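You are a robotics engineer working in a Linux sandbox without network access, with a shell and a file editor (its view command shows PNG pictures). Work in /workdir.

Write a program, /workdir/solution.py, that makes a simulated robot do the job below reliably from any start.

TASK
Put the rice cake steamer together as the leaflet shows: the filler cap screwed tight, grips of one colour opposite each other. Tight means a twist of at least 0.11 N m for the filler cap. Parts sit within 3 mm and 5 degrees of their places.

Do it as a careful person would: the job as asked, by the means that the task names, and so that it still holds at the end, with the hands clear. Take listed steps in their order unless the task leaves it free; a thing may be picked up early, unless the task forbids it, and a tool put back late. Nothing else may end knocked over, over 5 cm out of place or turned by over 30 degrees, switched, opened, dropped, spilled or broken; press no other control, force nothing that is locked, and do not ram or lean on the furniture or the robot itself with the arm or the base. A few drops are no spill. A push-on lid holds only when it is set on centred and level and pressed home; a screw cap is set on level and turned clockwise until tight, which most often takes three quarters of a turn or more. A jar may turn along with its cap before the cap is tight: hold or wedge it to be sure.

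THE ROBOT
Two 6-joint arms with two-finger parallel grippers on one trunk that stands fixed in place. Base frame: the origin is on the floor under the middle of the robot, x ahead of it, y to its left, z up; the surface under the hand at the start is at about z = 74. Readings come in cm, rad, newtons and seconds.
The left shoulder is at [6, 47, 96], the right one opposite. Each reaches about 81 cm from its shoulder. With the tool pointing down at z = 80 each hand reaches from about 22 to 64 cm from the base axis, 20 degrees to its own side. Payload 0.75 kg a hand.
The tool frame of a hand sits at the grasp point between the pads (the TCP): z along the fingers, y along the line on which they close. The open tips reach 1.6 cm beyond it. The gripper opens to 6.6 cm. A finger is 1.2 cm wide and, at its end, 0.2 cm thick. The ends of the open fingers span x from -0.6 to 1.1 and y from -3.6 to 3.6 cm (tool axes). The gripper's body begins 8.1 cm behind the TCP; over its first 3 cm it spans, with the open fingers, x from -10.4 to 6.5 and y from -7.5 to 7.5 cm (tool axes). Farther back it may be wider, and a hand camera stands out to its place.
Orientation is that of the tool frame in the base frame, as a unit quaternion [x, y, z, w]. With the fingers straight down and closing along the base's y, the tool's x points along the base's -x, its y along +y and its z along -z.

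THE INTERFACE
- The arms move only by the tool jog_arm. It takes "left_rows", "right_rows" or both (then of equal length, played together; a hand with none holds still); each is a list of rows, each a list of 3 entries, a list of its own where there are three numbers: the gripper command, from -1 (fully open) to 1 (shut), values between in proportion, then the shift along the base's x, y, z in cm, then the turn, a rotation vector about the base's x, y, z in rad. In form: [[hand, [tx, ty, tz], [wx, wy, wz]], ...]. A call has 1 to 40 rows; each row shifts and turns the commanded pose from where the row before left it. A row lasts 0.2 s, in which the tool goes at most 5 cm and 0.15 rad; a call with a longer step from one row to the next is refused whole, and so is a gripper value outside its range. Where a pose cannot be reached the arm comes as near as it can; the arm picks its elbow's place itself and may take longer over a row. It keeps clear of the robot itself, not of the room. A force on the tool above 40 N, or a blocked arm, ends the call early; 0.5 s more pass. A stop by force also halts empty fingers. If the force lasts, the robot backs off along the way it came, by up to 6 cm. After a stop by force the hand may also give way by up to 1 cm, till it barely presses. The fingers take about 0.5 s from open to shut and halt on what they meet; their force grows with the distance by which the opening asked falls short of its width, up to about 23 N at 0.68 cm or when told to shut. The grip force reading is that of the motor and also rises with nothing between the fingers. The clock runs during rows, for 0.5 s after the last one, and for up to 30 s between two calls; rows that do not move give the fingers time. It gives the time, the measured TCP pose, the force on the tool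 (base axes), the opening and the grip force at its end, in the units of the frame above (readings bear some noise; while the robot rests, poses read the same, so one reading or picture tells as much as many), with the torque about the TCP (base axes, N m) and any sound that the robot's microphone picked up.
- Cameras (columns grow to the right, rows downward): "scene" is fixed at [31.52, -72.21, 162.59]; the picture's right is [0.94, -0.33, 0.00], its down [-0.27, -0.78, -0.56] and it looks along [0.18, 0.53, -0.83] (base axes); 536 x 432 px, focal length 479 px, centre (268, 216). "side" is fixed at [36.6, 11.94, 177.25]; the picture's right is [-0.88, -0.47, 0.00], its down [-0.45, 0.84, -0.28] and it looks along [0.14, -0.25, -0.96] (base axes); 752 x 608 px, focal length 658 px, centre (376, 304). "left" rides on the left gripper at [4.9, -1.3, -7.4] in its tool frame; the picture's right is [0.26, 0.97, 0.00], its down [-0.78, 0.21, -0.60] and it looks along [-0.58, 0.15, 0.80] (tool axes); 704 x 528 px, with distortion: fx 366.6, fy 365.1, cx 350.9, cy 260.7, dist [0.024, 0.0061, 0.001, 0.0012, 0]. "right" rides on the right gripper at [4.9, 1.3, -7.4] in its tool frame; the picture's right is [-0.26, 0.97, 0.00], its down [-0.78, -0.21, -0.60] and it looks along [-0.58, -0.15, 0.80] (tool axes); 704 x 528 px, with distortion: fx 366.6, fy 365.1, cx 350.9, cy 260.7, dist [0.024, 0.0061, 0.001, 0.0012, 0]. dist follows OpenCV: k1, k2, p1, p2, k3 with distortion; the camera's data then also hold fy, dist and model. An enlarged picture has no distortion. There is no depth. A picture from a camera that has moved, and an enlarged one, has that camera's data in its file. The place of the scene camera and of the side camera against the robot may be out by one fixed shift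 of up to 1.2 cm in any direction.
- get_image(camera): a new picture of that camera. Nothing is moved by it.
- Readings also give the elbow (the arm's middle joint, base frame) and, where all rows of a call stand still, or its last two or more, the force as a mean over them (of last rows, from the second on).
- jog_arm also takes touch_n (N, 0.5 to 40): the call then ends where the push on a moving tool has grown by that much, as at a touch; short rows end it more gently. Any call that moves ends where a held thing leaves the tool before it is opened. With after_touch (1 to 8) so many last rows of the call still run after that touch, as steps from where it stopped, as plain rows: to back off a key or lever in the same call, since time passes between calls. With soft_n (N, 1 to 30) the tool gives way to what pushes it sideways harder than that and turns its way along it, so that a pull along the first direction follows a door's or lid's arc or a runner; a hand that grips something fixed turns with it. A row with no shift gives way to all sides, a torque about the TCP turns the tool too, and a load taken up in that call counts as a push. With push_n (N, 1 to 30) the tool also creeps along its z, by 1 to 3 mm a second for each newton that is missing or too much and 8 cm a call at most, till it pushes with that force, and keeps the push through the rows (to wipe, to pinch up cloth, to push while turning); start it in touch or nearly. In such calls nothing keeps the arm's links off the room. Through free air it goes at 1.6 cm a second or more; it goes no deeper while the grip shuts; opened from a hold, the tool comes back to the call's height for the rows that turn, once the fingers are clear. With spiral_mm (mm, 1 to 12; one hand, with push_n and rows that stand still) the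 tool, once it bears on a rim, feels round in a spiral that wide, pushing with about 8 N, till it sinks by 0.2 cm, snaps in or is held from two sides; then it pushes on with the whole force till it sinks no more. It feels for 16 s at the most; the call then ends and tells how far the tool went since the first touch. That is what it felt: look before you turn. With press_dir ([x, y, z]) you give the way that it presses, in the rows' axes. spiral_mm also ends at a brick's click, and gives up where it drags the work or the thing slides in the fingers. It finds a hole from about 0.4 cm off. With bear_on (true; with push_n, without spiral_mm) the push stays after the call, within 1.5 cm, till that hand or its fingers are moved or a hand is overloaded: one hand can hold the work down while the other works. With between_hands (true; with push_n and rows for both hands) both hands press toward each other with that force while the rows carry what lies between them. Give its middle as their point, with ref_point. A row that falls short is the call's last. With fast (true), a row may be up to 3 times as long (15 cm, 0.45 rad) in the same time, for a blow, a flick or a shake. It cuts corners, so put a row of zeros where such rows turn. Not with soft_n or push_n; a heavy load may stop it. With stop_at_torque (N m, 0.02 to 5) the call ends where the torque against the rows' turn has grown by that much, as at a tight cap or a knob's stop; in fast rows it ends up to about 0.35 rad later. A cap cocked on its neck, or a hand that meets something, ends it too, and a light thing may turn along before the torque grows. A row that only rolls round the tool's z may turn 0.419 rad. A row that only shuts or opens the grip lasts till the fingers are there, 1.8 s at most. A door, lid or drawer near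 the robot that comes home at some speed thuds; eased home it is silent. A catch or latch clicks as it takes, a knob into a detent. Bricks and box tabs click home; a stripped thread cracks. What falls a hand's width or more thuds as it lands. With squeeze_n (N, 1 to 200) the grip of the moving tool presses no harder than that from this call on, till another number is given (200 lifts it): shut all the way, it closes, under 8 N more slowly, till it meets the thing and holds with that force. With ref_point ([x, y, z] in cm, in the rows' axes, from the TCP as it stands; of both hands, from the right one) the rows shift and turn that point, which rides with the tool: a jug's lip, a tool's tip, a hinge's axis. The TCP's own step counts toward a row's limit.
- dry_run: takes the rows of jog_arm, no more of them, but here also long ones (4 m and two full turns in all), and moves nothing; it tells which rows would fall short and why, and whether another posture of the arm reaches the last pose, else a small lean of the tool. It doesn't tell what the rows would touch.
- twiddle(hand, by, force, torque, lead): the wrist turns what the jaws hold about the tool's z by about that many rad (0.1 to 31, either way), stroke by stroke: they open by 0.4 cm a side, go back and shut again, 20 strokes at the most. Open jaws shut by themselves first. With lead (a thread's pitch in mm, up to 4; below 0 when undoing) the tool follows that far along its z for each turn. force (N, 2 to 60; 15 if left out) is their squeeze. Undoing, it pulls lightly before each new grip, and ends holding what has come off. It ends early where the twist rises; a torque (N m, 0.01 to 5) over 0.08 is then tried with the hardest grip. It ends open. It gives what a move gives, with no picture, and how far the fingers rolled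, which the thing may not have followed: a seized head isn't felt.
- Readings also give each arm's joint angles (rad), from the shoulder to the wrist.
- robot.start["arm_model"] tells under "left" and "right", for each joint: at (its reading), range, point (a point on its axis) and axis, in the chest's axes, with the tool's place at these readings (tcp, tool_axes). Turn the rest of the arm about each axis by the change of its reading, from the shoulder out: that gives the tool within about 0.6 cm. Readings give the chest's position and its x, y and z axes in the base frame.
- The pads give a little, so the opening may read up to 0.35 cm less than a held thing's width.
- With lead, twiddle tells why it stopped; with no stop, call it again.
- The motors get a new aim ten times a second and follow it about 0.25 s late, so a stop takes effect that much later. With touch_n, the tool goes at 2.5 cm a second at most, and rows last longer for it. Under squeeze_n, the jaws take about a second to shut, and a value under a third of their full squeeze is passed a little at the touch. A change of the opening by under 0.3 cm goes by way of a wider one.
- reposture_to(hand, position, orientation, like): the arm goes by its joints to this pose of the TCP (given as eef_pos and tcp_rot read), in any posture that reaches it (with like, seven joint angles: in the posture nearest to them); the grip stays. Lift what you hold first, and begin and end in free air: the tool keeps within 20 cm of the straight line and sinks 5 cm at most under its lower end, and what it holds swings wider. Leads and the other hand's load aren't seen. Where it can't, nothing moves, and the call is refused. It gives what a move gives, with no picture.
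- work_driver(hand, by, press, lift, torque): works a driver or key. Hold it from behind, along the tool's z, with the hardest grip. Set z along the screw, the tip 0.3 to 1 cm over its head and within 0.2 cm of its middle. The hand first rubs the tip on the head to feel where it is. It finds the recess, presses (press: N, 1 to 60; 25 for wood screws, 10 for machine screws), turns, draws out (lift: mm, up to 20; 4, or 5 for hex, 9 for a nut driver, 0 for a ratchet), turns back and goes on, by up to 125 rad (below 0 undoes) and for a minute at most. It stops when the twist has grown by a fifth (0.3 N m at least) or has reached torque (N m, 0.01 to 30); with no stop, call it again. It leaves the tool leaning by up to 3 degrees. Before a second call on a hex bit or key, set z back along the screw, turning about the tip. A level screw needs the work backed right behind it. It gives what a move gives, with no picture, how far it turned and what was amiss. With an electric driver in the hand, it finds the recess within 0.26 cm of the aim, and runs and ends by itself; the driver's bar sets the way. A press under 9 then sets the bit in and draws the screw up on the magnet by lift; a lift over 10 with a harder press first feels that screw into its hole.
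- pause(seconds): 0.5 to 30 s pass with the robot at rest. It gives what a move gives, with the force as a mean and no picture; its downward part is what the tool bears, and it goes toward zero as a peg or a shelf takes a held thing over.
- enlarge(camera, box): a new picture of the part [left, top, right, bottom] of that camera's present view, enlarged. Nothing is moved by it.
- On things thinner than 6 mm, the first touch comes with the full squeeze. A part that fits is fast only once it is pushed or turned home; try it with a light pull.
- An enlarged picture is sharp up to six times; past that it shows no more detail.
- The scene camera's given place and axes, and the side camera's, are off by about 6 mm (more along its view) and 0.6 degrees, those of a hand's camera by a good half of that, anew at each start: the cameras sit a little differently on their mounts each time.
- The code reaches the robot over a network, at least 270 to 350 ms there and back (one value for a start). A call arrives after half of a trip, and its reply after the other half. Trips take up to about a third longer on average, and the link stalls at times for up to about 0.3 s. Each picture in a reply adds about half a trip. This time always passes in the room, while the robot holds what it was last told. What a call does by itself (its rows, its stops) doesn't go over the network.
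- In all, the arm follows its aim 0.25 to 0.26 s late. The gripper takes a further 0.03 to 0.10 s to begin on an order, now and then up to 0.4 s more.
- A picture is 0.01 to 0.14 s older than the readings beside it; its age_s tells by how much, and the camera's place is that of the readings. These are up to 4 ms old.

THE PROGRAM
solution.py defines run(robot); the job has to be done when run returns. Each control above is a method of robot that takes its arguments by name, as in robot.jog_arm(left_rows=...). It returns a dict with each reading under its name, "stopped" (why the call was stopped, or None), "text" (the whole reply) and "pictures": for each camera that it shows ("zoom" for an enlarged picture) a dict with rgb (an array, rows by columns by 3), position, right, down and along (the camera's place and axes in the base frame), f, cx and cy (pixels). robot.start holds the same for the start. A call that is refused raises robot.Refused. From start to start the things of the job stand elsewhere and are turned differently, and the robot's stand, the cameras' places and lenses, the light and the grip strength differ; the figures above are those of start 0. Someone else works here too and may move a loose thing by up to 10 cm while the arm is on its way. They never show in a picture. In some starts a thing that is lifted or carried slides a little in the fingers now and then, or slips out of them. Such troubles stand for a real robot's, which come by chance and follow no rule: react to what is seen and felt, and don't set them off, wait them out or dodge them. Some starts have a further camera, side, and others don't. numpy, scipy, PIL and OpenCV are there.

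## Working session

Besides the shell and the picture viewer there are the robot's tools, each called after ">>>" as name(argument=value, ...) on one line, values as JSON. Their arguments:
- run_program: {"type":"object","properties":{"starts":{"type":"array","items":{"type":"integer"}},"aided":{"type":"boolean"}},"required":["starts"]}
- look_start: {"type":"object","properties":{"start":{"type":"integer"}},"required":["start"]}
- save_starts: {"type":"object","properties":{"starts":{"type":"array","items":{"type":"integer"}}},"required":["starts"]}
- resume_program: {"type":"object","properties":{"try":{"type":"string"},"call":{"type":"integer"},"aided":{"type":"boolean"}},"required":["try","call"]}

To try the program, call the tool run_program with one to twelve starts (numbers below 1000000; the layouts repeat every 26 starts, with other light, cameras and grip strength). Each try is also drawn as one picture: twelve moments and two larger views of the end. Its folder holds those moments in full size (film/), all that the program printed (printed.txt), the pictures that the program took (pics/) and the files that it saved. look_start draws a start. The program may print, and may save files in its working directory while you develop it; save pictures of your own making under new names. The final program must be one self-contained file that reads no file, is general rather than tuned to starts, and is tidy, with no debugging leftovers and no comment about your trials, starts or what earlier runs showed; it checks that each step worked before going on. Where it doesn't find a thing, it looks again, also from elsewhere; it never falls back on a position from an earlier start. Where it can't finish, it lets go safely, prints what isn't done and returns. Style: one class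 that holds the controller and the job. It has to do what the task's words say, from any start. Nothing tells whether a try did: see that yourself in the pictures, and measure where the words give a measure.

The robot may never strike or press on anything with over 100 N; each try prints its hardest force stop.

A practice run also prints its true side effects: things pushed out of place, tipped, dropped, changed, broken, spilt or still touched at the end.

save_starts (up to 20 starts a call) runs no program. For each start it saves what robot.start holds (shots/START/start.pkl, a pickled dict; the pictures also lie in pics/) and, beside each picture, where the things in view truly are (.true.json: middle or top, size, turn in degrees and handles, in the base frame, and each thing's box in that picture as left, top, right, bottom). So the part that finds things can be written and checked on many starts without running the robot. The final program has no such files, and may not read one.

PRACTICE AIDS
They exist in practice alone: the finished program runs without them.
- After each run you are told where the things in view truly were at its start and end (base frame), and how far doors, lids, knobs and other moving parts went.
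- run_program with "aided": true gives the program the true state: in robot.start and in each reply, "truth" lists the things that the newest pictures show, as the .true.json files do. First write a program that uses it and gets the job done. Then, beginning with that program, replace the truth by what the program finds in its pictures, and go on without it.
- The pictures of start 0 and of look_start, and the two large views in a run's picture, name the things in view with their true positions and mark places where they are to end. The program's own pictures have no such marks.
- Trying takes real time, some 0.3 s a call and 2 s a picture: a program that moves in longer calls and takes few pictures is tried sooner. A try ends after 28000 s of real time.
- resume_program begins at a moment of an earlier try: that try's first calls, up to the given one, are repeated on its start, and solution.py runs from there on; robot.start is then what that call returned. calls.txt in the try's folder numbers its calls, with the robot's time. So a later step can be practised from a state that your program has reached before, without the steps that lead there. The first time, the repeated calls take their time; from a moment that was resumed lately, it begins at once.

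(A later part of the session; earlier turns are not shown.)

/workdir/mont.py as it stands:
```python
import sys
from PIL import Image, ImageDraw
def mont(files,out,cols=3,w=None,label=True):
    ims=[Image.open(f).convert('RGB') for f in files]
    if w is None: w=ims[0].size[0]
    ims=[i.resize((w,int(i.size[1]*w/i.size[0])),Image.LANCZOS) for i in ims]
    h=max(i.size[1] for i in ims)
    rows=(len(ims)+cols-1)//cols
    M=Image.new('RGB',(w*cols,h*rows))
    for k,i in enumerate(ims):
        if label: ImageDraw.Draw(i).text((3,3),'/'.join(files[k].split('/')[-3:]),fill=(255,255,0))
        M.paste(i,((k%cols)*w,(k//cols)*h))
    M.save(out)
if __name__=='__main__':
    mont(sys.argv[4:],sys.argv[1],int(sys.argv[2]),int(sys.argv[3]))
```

```bash
cd /workdir; ls -la; cat base0.py kin0.py vis0.py
```

```text
total 88
drwxr-xr-x  7 agent agent 4096 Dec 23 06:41 .
drwxr-xr-x 22 root  root  4096 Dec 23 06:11 ..
-rw-r--r--  1 agent agent  614 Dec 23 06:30 an1.py
-rw-r--r--  1 agent agent 2443 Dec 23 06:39 an2.py
-rw-r--r--  1 agent agent 1574 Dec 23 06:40 an3.py
-rw-r--r--  1 agent agent 1699 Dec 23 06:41 an4.py
-rw-r--r--  1 agent agent 2291 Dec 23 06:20 base0.py
-rw-r--r--  1 agent agent 2355 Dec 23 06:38 dims.py
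-rw-r--r--  1 agent agent 2684 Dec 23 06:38 dims2.py
-rw-r--r--  1 agent agent  719 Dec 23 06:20 e1.py
-rw-r--r--  1 agent agent  933 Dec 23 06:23 e2.py
-rw-r--r--  1 agent agent  796 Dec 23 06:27 e3.py
-rw-r--r--  1 agent agent 1751 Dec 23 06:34 e4.py
-rw-r--r--  1 agent agent 1161 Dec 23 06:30 kin0.py
-rw-r--r--  1 agent agent  648 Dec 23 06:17 mont.py
drwxr-xr-x  2 agent agent 4096 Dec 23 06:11 pics
drwxr-xr-x 11 agent agent 4096 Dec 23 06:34 runs
drwxr-xr-x 15 agent agent 4096 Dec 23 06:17 shots
-rw-r--r--  1 agent agent 4042 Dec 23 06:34 solution.py
drwxr-xr-x  3 agent agent 4096 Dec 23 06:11 start0
drwxr-xr-x  2 agent agent 4096 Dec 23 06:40 tmp
-rw-r--r--  1 agent agent 1556 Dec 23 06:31 vis0.py
import numpy as np, pickle, time
from scipy.spatial.transform import Rotation as Rot
np.set_printoptions(precision=2, suppress=True, linewidth=200)
SH={'left':np.array([6,47,96.]),'right':np.array([6,-47,96.])}
def orient(az,tilt=0.,roll=0.):
    R0=np.array([[-1,0,0],[0,1,0],[0,0,-1.]])
    return Rot.from_euler('z',az).as_matrix()@Rot.from_euler('y',-tilt).as_matrix()@R0@Rot.from_euler('z',roll).as_matrix()
class B:
    def __init__(s,robot):
        s.r=robot; s.last=robot.start; s.log=[]
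        s.cmd={h:(np.array(s.last[h+'_eef_pos']),Rot.from_quat(s.last[h+'_tcp_rot']).as_matrix()) for h in SH}
        s.g={h:-1. for h in SH}
    def pose(s,h): return np.array(s.last[h+'_eef_pos']),Rot.from_quat(s.last[h+'_tcp_rot']).as_matrix()
    def rec(s,tag,r):
        s.log.append((tag,r)); 
        if 'time_s' in r and 'left_eef_pos' in r: s.last=r
        return r
    def move(s,h,p,R=None,step=3.,hold=1,verbose=True,**kw):
        p0,R0=s.cmd[h]; p=np.array(p,float); R=R0 if R is None else R
        w=Rot.from_matrix(R@R0.T).as_rotvec(); d=p-p0
        n=int(max(1,np.ceil(np.linalg.norm(d)/step),np.ceil(np.linalg.norm(w)/.12)))
        rows=[[s.g[h],list(d/n),list(w/n)]]*n+[[s.g[h],[0,0,0],[0,0,0]]]*hold
        t=time.time()
        r=s.rec(('move',h,p,R),s.r.jog_arm(**{h+'_rows':rows},**kw))
        s.cmd[h]=(p,R)
        pp,RR=s.pose(h)
        if verbose: print('move',h,p,'err',pp-p,'rot',np.degrees(Rot.from_matrix(RR@R.T).as_rotvec()),'F',r[h+'_contact_force'],'T',r[h+'_torque'],'open',r[h+'_opening'],r['stopped'],list(r['pictures']),'t',r['time_s'],'%.1f'%(time.time()-t))
        return r
    def grip(s,h,g,**kw):
        s.g[h]=g
        r=s.rec(('grip',h,g),s.r.jog_arm(**{h+'_rows':[[g,[0,0,0],[0,0,0]]]},**kw))
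        print('grip',h,g,r[h+'_opening'],r[h+'_gripper_force'],r['stopped'])
        return r
    def pic(s,cam):
        t=time.time(); r=s.r.get_image(camera=cam); r['_state']={k:v for k,v in s.last.items() if k not in('pictures','truth','arm_model')}
        s.log.append((('pic',cam),r)); return r
    def az(s,h,p): return np.arctan2(p[1]-SH[h][1],p[0]-SH[h][0])
    def save(s): pickle.dump([('start',s.r.start)]+s.log,open('log.pkl','wb'))
    def things(s,name,r=None): return [t for t in (r or s.r.start)['truth'] if t['name']==name]
import numpy as np, pickle, glob
from scipy.spatial.transform import Rotation as Rot
np.set_printoptions(precision=2, suppress=True, linewidth=200)
J=[0,1,3,4,5,6]
class Kin:
    def __init__(s,m,chest=np.array([0,0,96.])):
        s.q0=np.array(m['at'])[J]; s.pt=np.array(m['point'])[J]+chest; s.ax=np.array(m['axis'])[J]; s.ax/=np.linalg.norm(s.ax,axis=1)[:,None]
        s.tcp=np.array(m['tcp'])+chest; s.R=Rot.from_matrix(np.array(m['tool_axes']).T).as_matrix()
    def fk(s,q,jac=False):
        R=np.eye(3); t=np.zeros(3); A=[];P=[]
        for i in range(6):
            A.append(R@s.ax[i]); P.append(R@s.pt[i]+t)
            Ri=Rot.from_rotvec(s.ax[i]*(q[i]-s.q0[i])).as_matrix()
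            t=t+R@(s.pt[i]-Ri@s.pt[i]); R=R@Ri
        p=R@s.tcp+t; Rt=R@s.R
        if jac:
            A=np.array(A);P=np.array(P)
            return p,Rt,np.vstack([np.cross(A,p-P).T,A.T])
        return p,Rt
    def ik(s,p,R,q):
        q=q.copy()
        for _ in range(30):
            pp,RR,Jm=s.fk(q,True)
            e=np.r_[p-pp,Rot.from_matrix(R@RR.T).as_rotvec()]
            q+=np.linalg.solve(Jm,e)
            if np.abs(e).max()<1e-6: break
        return q
import numpy as np, cv2, json, pickle
from scipy import ndimage, optimize
from scipy.spatial.transform import Rotation as Rot
from PIL import Image
np.set_printoptions(precision=2, suppress=True, linewidth=200)
class View:
    def __init__(s,p):
        s.rgb=np.asarray(p['rgb']); s.C=np.array(p['position'],float)
        s.R=Rot.from_matrix(np.array([p['right'],p['down'],p['along']]).T).as_matrix()
        s.f=np.array([p['f'],p.get('fy',p['f'])]); s.c=np.array([p['cx'],p['cy']])-.5; s.d=np.array(p.get('dist',np.zeros(5)),float)
    def project(s,P,R=None,C=None):
        X=(np.asarray(P)-(s.C if C is None else C))@(s.R if R is None else R); x=X[...,0]/X[...,2]; y=X[...,1]/X[...,2]
        k1,k2,p1,p2,k3=s.d; r2=x*x+y*y; k=1+r2*(k1+r2*(k2+r2*k3))
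        return np.stack([x*k+2*p1*x*y+p2*(r2+2*x*x),y*k+p1*(r2+2*y*y)+2*p2*x*y],-1)*s.f+s.c
    def ray(s,uv):
        uv=np.asarray(uv,float); K=np.array([[s.f[0],0,s.c[0]],[0,s.f[1],s.c[1]],[0,0,1]])
        x=cv2.undistortPoints(uv.reshape(-1,1,2),K,s.d).reshape(-1,2)
        return (np.c_[x,np.ones(len(x))]@s.R.T).reshape(uv.shape[:-1]+(3,))
    def onplane(s,uv,z):
        d=s.ray(uv); return s.C+d*((z-s.C[2])/d[...,2:])
    def rect(s,c,z,half,n=600):
        g=np.linspace(-half,half,n); X,Y=np.meshgrid(g,-g)
        uv=s.project(np.stack([X+c[0],Y+c[1],X*0+z],-1)).astype(np.float32)
        return cv2.remap(s.rgb,uv[...,0],uv[...,1],cv2.INTER_CUBIC)
def loadpic(path):
    p=json.load(open(path.replace('.png','.json'))); p['rgb']=np.array(Image.open(path).convert('RGB')); return p
```

```bash
cd /workdir; cat an2.py an3.py; ls runs runs/*|head -80; cat shots/0/pics/*scene.true.json 2>/dev/null | head -50; ls shots/0 shots/0/pics
```

```text
from vis0 import *
from kin0 import *
from scipy.spatial import cKDTree
def blobs(v,size):
    g=np.log(v.rgb.astype(np.float32).mean(2)+10)
    bg=cv2.morphologyEx(g,cv2.MORPH_CLOSE,cv2.getStructuringElement(cv2.MORPH_ELLIPSE,(size,size)))
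    m=(bg-g>.6).astype(np.uint8); n,lab,st,ce=cv2.connectedComponentsWithStats(m)
    k=(st[:,4]>3)&(st[:,4]>.55*st[:,2]*st[:,3])&(st[:,2]<size)
    return ce[k]
def run(runs):
  out=[]
  for run in runs:
    L=pickle.load(open(run+'/log.pkl','rb')); st=L[0][1]; T={t['name']:t for t in st['truth']}
    for tag,r in L[1:]:
        if tag[0]!='pic' or tag[1] not in('left','right'): continue
        h=tag[1]; v=View(r['pictures'][h]); s=r['_state']; p=np.array(s[h+'_eef_pos']); R=Rot.from_quat(s[h+'_tcp_rot']).as_matrix(); q=np.array(s[h+'_joint angles'])[J]
        if h=='right':
            t=T['splash guard']; a0=np.radians(t['yaw']); M=np.vstack([[[r_*np.cos(a0+2*np.pi*i/N),r_*np.sin(a0+2*np.pi*i/N),.42] for i in range(N)] for r_,N in((2.8,8),(5,16),(7.2,24))]); B=blobs(v,21)
        else:
            t=T['steamer lid']; a0=np.radians(t['yaw']+45); M=np.array([[5.8*np.cos(a0+i*np.pi/2),5.8*np.sin(a0+i*np.pi/2),5.8] for i in range(4)]+[[0,0,3.07]]); B=blobs(v,55)
        M=M+[t['centre'][0],t['centre'][1],74]
        uv=v.project(M); tree=cKDTree(B)
        sh=(B[None]-uv[:,None]).reshape(-1,2); sh=sh[np.linalg.norm(sh,axis=1)<70]
        if not len(sh): continue
        sc=np.exp(-(tree.query(uv[None]+sh[:,None])[0]/4)**2/2).sum(1); d=sh[sc.argmax()]
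        x=np.zeros(6); pr=lambda x:v.project(M,Rot.from_rotvec(x[3:]).as_matrix()@v.R,v.C+x[:3]); cur=uv+d
        for th in((6,4,3,2) if h=='right' else (14,8,4)):
            dd,i=tree.query(cur); ok=dd<th
            if ok.sum()<4: break
            res=optimize.least_squares(lambda x:np.r_[(pr(x)-B[i])[ok].ravel(),x[:3]*.05],x,loss='soft_l1',f_scale=.5); x=res.x; cur=pr(x)
        if ok.sum()<(20 if h=='right' else 5): continue
        dR=Rot.from_rotvec(x[3:]).as_matrix(); dtcp=v.C+x[:3]+dR@(p-v.C)-p
        print(run[-6:],h[0],'q',q,'dtcp',dtcp,'w base',np.degrees(x[3:]),'w tool',np.degrees(x[3:]@R),ok.sum(),'rms %.2f'%np.sqrt(np.mean(res.fun**2)))
        out.append(dict(run=run,h=h,q=q,p=p,R=R,x=x,v=v,M=M[ok],uv=B[i][ok],model=st['arm_model'][h]))
  return out
if __name__=='__main__':
    o=run(['runs/005_start0','runs/005_start3','runs/005_start4','runs/005_start5']); pickle.dump(o,open('tmp/cal.pkl','wb'))
from vis0 import *
from kin0 import *
O=pickle.load(open('tmp/cal.pkl','rb'))
for run in sorted({o['run'] for o in O}):
  for h in ('right','left'):
    oo=[o for o in O if o['run']==run and o['h']==h]
    if len(oo)<5: continue
    K=Kin(oo[0]['model'])
    for o in oo:
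        o['q2']=K.ik(o['p'],o['R'],o['q']); o['cR']=o['R'].T@o['v'].R; o['cp']=o['R'].T@(o['v'].C-o['p'])
    print(run,h,'cam in tool',np.mean([o['cp'] for o in oo],0),np.std([o['cp'] for o in oo],0),'rot std',np.degrees(np.std([Rot.from_matrix(o['cR']@oo[0]['cR'].T).as_rotvec() for o in oo],0)), 'q2-q',1000*np.std([o['q2']-o['q'] for o in oo],0))
    def pose(x,o,comp):
        q=o['q2']+x[:6]
        if comp:
            p,R,Jm=K.fk(q,True); tau=-Jm[2]/50.
            q=q+x[12:18]*tau
        p,R=K.fk(q); return R@Rot.from_rotvec(x[9:12]).as_matrix()@o['cR'],p+R@(o['cp']+x[6:9])
    for comp in (0,1):
        def f(x):
            return np.concatenate([((o['v'].project(o['M'],*pose(x,o,comp))-o['uv'])*(5/len(o['M']))**.25).ravel() for o in oo]+[x[:6]/.1,x[6:9]/.3,x[9:12]/.008,x[12:]/.02])
        r=optimize.least_squares(f,np.zeros(18)); x=r.x
        E=[]
        for o in oo:
            R,C=pose(x,o,comp); Rt=Rot.from_rotvec(o['x'][3:]).as_matrix()@o['v'].R; Ct=o['v'].C+o['x'][:3]
            dR=Rt@R.T; E.append(np.r_[Ct+dR@(o['p']-C)-o['p'],np.degrees(Rot.from_matrix(dR).as_rotvec())])
        print('  comp',comp,'dq deg',np.degrees(x[:6]),'cam',x[6:9],np.degrees(x[9:12]),'c',np.degrees(x[12:]),'px rms %.2f'%np.sqrt(np.mean(r.fun**2)),'res',np.sqrt(np.mean(np.square(E),0)))
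runs:
001_start0
003_start1
004_start2
005_start0
005_start3
005_start4
005_start5
006_start6
007_start6

runs/001_start0:
calls.txt
film
film.png
pics
printed.txt
solution.py

runs/003_start1:
calls.txt
film
film.png
log.pkl
pics
printed.txt
solution.py

runs/004_start2:
calls.txt
film
film.png
log.pkl
pics
printed.txt
solution.py

runs/005_start0:
calls.txt
film
film.png
log.pkl
pics
printed.txt
solution.py

runs/005_start3:
calls.txt
film
film.png
log.pkl
pics
printed.txt
solution.py

runs/005_start4:
calls.txt
film
film.png
log.pkl
pics
printed.txt
solution.py

runs/005_start5:
calls.txt
film
film.png
log.pkl
pics
printed.txt
solution.py

runs/006_start6:
calls.txt
film
film.png
log.pkl
pics
printed.txt
{"time_s": 0.0, "things": [{"name": "steamer pot", "centre": [65.7, -18.4, 78.2], "size": [19.4, 19.4, 8.5], "yaw": 173.0, "tilt": 0, "foot_top_z": [74.0, 82.5], "box": [294, 147, 389, 241]}, {"name": "splash guard", "centre": [75.0, -48.0, 75.3], "size": [18.2, 18.2, 2.6], "yaw": 144.0, "tilt": 0, "foot_top_z": [74.0, 76.6], "box": [395, 267, 491, 356]}, {"name": "steamer lid", "centre": [67.1, 6.5, 76.9], "size": [19.6, 19.6, 5.8], "yaw": 4.0, "tilt": 0, "foot_top_z": [74.0, 79.8], "box": [263, 93, 342, 154]}, {"name": "rubber seal", "centre": [41.0, -22.0, 74.6], "size": [3.8, 3.8, 1.2], "yaw": -89.0, "tilt": 0, "foot_top_z": [74.0, 75.2], "box": [226, 239, 245, 258]}, {"name": "bamboo tube", "centre": [44.5, -37.6, 81.2], "size": [2.8, 2.8, 12.0], "yaw": -80.0, "tilt": 0, "foot_top_z": [75.2, 87.2], "box": [268, 273, 284, 315]}, {"name": "woven grip", "centre": [44.6, -28.4, 76.7], "size": [3.7, 3.7, 5.5], "yaw": -86.0, "tilt": 0, "foot_top_z": [74.0, 79.5], "box": [252, 249, 271, 278]}, {"name": "rubber seal", "centre": [44.0, 9.9, 74.6], "size": [3.8, 3.8, 1.2],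 "yaw": -147.0, "tilt": 0, "foot_top_z": [74.0, 75.2], "box": [203, 132, 218, 146]}, {"name": "bamboo tube", "centre": [45.5, -43.5, 81.2], "size": [2.8, 2.8, 12.0], "yaw": -80.0, "tilt": 0, "foot_top_z": [75.2, 87.2], "box": [284, 301, 302, 342]}, {"name": "woven grip", "centre": [50.4, -1.0, 76.7], "size": [3.7, 3.7, 5.5], "yaw": -93.0, "tilt": 0, "foot_top_z": [74.0, 79.5], "box": [239, 145, 256, 172]}, {"name": "rubber seal", "centre": [43.5, -1.0, 74.6], "size": [3.8, 3.8, 1.2], "yaw": 78.0, "tilt": 0, "foot_top_z": [74.0, 75.2], "box": [212, 164, 228, 180]}, {"name": "bamboo tube", "centre": [46.5, -49.4, 81.2], "size": [2.8, 2.8, 12.0], "yaw": -80.0, "tilt": 0, "foot_top_z": [75.2, 87.2], "box": [301, 332, 322, 370]}, {"name": "woven grip", "centre": [55.2, 22.4, 76.7], "size": [3.7, 3.7, 5.5], "yaw": 52.0, "tilt": 0, "foot_top_z": [74.0, 79.5], "box": [230, 85, 246, 102]}, {"name": "rubber seal", "centre": [50.8, -24.0, 74.6], "size": [3.8, 3.8, 1.2], "yaw": 10.0, "tilt": 0, "foot_top_z": [74.0, 75.2], "box": [274, 234, 292, 252]}, {"name": "bamboo tube", "centre": [47.5, -55.3, 81.2], "size": [2.8, 2.8, 12.0], "yaw": -80.0, "tilt": 0, "foot_top_z": [75.2, 87.2], "box": [318, 364, 343, 401]}, {"name": "woven grip", "centre": [42.2, 21.7, 76.7], "size": [3.7, 3.7, 5.5], "yaw": -77.0, "tilt": 0, "foot_top_z": [74.0, 79.5]}, {"name": "filler cap", "centre": [43.6, -13.8, 74.9], "size": [3.5, 3.5, 1.9], "yaw": 135.0, "tilt": 0, "foot_top_z": [74.0, 75.9], "box": [228, 205, 244, 223]}]}shots/0:
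pics
start.pkl

shots/0/pics:
000_left.json
000_left.png
000_left.true.json
000_right.json
000_right.png
000_right.true.json
000_scene.json
000_scene.png
000_scene.true.json
000_side.json
000_side.png
000_side.true.json
```

```bash
cd /workdir; ls start0/pics pics; python mont.py tmp/m.png 2 1600 start0/pics/000_scene.png start0/pics/000_side.png start0/pics/000_left.png start0/pics/000_right.png; python -c "
import pickle
for i in range(13):
    s=pickle.load(open(f'shots/{i}/start.pkl','rb')); print(i,list(s['pictures']), s['left_eef_pos'], s['right_eef_pos'])
print(s.keys()); print(s['arm_model']['right'])
"
```

```text
pics:

start0/pics:
000_left.json
000_left.png
000_right.json
000_right.png
000_scene.json
000_scene.png
000_side.json
000_side.png
0 ['scene', 'right', 'left', 'side'] [35.01, 5.36, 97.35] [34.98, -22.95, 107.65]
1 ['scene', 'right', 'left', 'side'] [34.84, 6.05, 97.32] [35.99, -21.35, 104.2]
2 ['scene', 'right', 'left', 'side'] [34.89, 5.52, 97.19] [37.32, -25.37, 100.91]
3 ['scene', 'right', 'left', 'side'] [27.77, 8.52, 106.33] [30.86, -17.37, 106.66]
4 ['scene', 'right', 'left', 'side'] [35.51, 22.13, 101.21] [35.06, -5.15, 101.84]
5 ['scene', 'right', 'left', 'side'] [28.75, 3.49, 105.24] [37.83, -34.88, 103.61]
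6 ['scene', 'right', 'left', 'side'] [32.73, 13.5, 100.21] [32.18, -14.82, 105.17]
7 ['scene', 'right', 'left', 'side'] [35.01, 5.35, 102.9] [35.31, -22.43, 106.35]
8 ['scene', 'right', 'left', 'side'] [34.64, 23.43, 106.83] [28.69, -4.18, 106.19]
9 ['scene', 'right', 'left', 'side'] [37.93, 17.64, 100.45] [37.18, -19.25, 102.52]
10 ['scene', 'right', 'left', 'side'] [28.9, 2.38, 105.62] [33.88, -24.5, 106.83]
11 ['scene', 'right', 'left', 'side'] [35.12, 4.32, 97.28] [39.19, -27.99, 103.51]
12 ['scene', 'right', 'left', 'side'] [35.36, 0.86, 97.23] [36.1, -32.11, 99.85]
dict_keys(['stopped', 'text', 'time_s', 'left_eef_pos', 'left_tcp_rot', 'left_contact_force', 'left_torque', 'left_opening', 'left_gripper_force', 'left_joint angles', 'left_elbow', 'right_eef_pos', 'right_tcp_rot', 'right_contact_force', 'right_torque', 'right_opening', 'right_gripper_force', 'right_joint angles', 'right_elbow', 'chest position', 'chest axes', 'pictures', 'arm_model'])
{'at': [0.45937, -0.04974, 0.0, 1.83678, 0.00087, 1.36345, 0.4564], 'range': [[-3.05433, 3.05433], [-1.81514, 1.22173], [0.0, 0.0], [0.03491, 3.10669], [-3.05433, 3.05433], [-1.8326, 2.19911], [-3.05433, 3.05433]], 'point': [[6.0, -47.0, -4.8], [6.0, -47.0, 0.0], [6.0, -47.0, 0.0], [10.0, -45.02, 30.26], [27.5, -36.36, 25.97], [36.26, -32.03, 23.82], [36.17, -32.06, 13.35]], 'axis': [[0.0, 0.0, 1.0], [-0.4434, 0.8963, 0.0], [0.0, 0.0, 0.0], [-0.4434, 0.8963, 0.0], [0.8754, 0.4331, -0.2146], [-0.4432, 0.8964, 0.0009], [-0.0084, -0.0031, -1.0]], 'slides': [False, False, False, False, False, False, False], 'tcp': [36.1, -32.09, 3.85], 'tool_axes': [[-1.0, -0.0019, 0.0076], [-0.0019, 1.0, -0.0031], [-0.0076, -0.0031, -1.0]]}
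```

View /workdir/tmp/m.png

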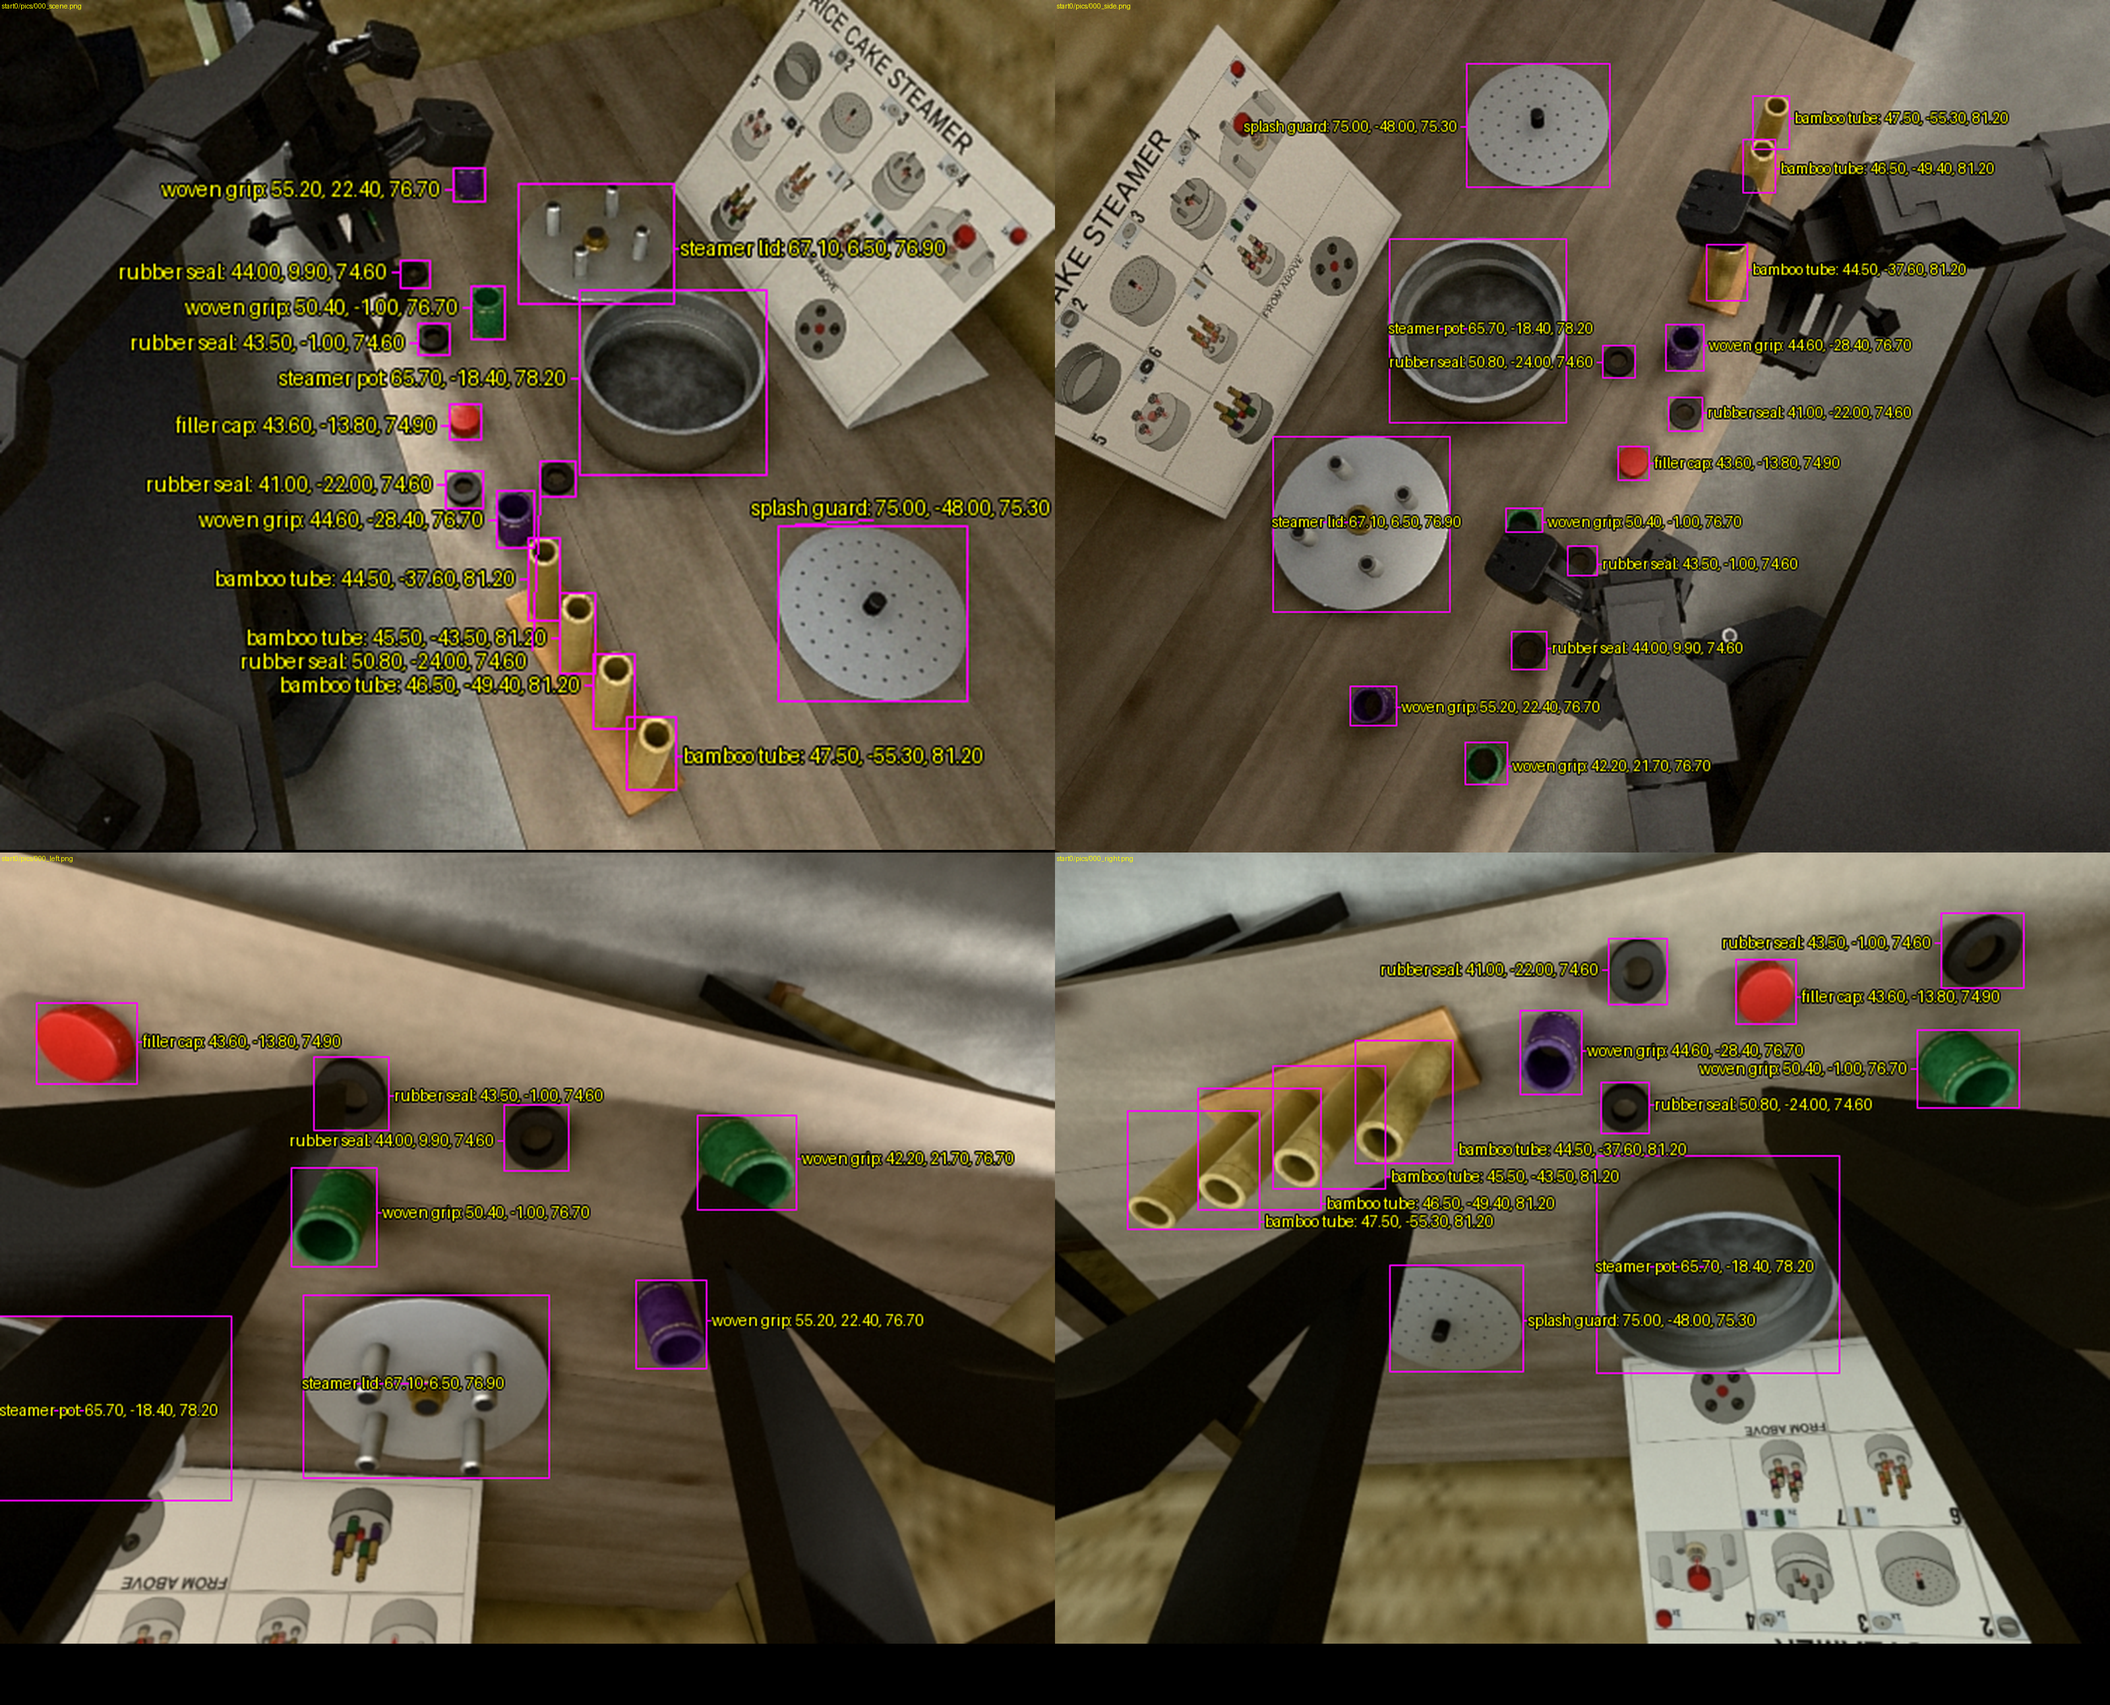

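```bash
cd /workdir; cat > plan0.py <<'E'
import json,numpy as np,cv2,glob
def layout(i):
    T=[]
    for f in glob.glob(f'shots/{i}/pics/*.true.json'):
        for t in json.load(open(f))['things']:
            if not any(u['name']==t['name'] and np.allclose(u['centre'],t['centre'],atol=.3) for u in T): T.append(t)
    return T
if __name__=='__main__':
  S=3.6; ims=[]
  for i in range(13):
    im=np.full((int(70*S),int(135*S),3),255,np.uint8)
    px=lambda x,y:(int((62-y)*S),int((92-x)*S))
    for sy in(47,-47):
        for r,c in((47,(220,220,220)),(55,(150,150,255)),(69,(150,220,150))): cv2.circle(im,px(6,sy),int(r*S),c,1)
    for t in layout(i):
        c={'steamer pot':(0,0,0),'splash guard':(200,120,0),'steamer lid':(0,160,200),'rubber seal':(60,60,60),'bamboo tube':(0,200,230),'woven grip':(0,160,0),'filler cap':(0,0,255)}[t['name']]
        cv2.circle(im,px(*t['centre'][:2]),int(t['size'][0]/2*S),c,-1 if t['size'][0]<5 else 2)
    cv2.putText(im,str(i),(5,20),0,.7,(0,0,0)); cv2.rectangle(im,(0,0),im.shape[1::-1],(0,0,0))
    for x in(30,40): cv2.line(im,px(x,62),px(x,-73),(230,230,230))
    ims.append(im)
  ims+=[ims[0]*0+255]*2
  cv2.imwrite('tmp/lay.png',np.vstack([np.hstack(ims[k:k+3]) for k in range(0,15,3)]))
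E
python plan0.py; python mont.py tmp/m2.png 4 450 shots/{1,2,3,4,5,6,7,8,9,10,11,12}/pics/000_side.png; sed -n 1,30p mont.py
```

```text
import sys
from PIL import Image, ImageDraw
def mont(files,out,cols=3,w=None,label=True):
    ims=[Image.open(f).convert('RGB') for f in files]
    if w is None: w=ims[0].size[0]
    ims=[i.resize((w,int(i.size[1]*w/i.size[0])),Image.LANCZOS) for i in ims]
    h=max(i.size[1] for i in ims)
    rows=(len(ims)+cols-1)//cols
    M=Image.new('RGB',(w*cols,h*rows))
    for k,i in enumerate(ims):
        if label: ImageDraw.Draw(i).text((3,3),'/'.join(files[k].split('/')[-3:]),fill=(255,255,0))
        M.paste(i,((k%cols)*w,(k//cols)*h))
    M.save(out)
if __name__=='__main__':
    mont(sys.argv[4:],sys.argv[1],int(sys.argv[2]),int(sys.argv[3]))
```

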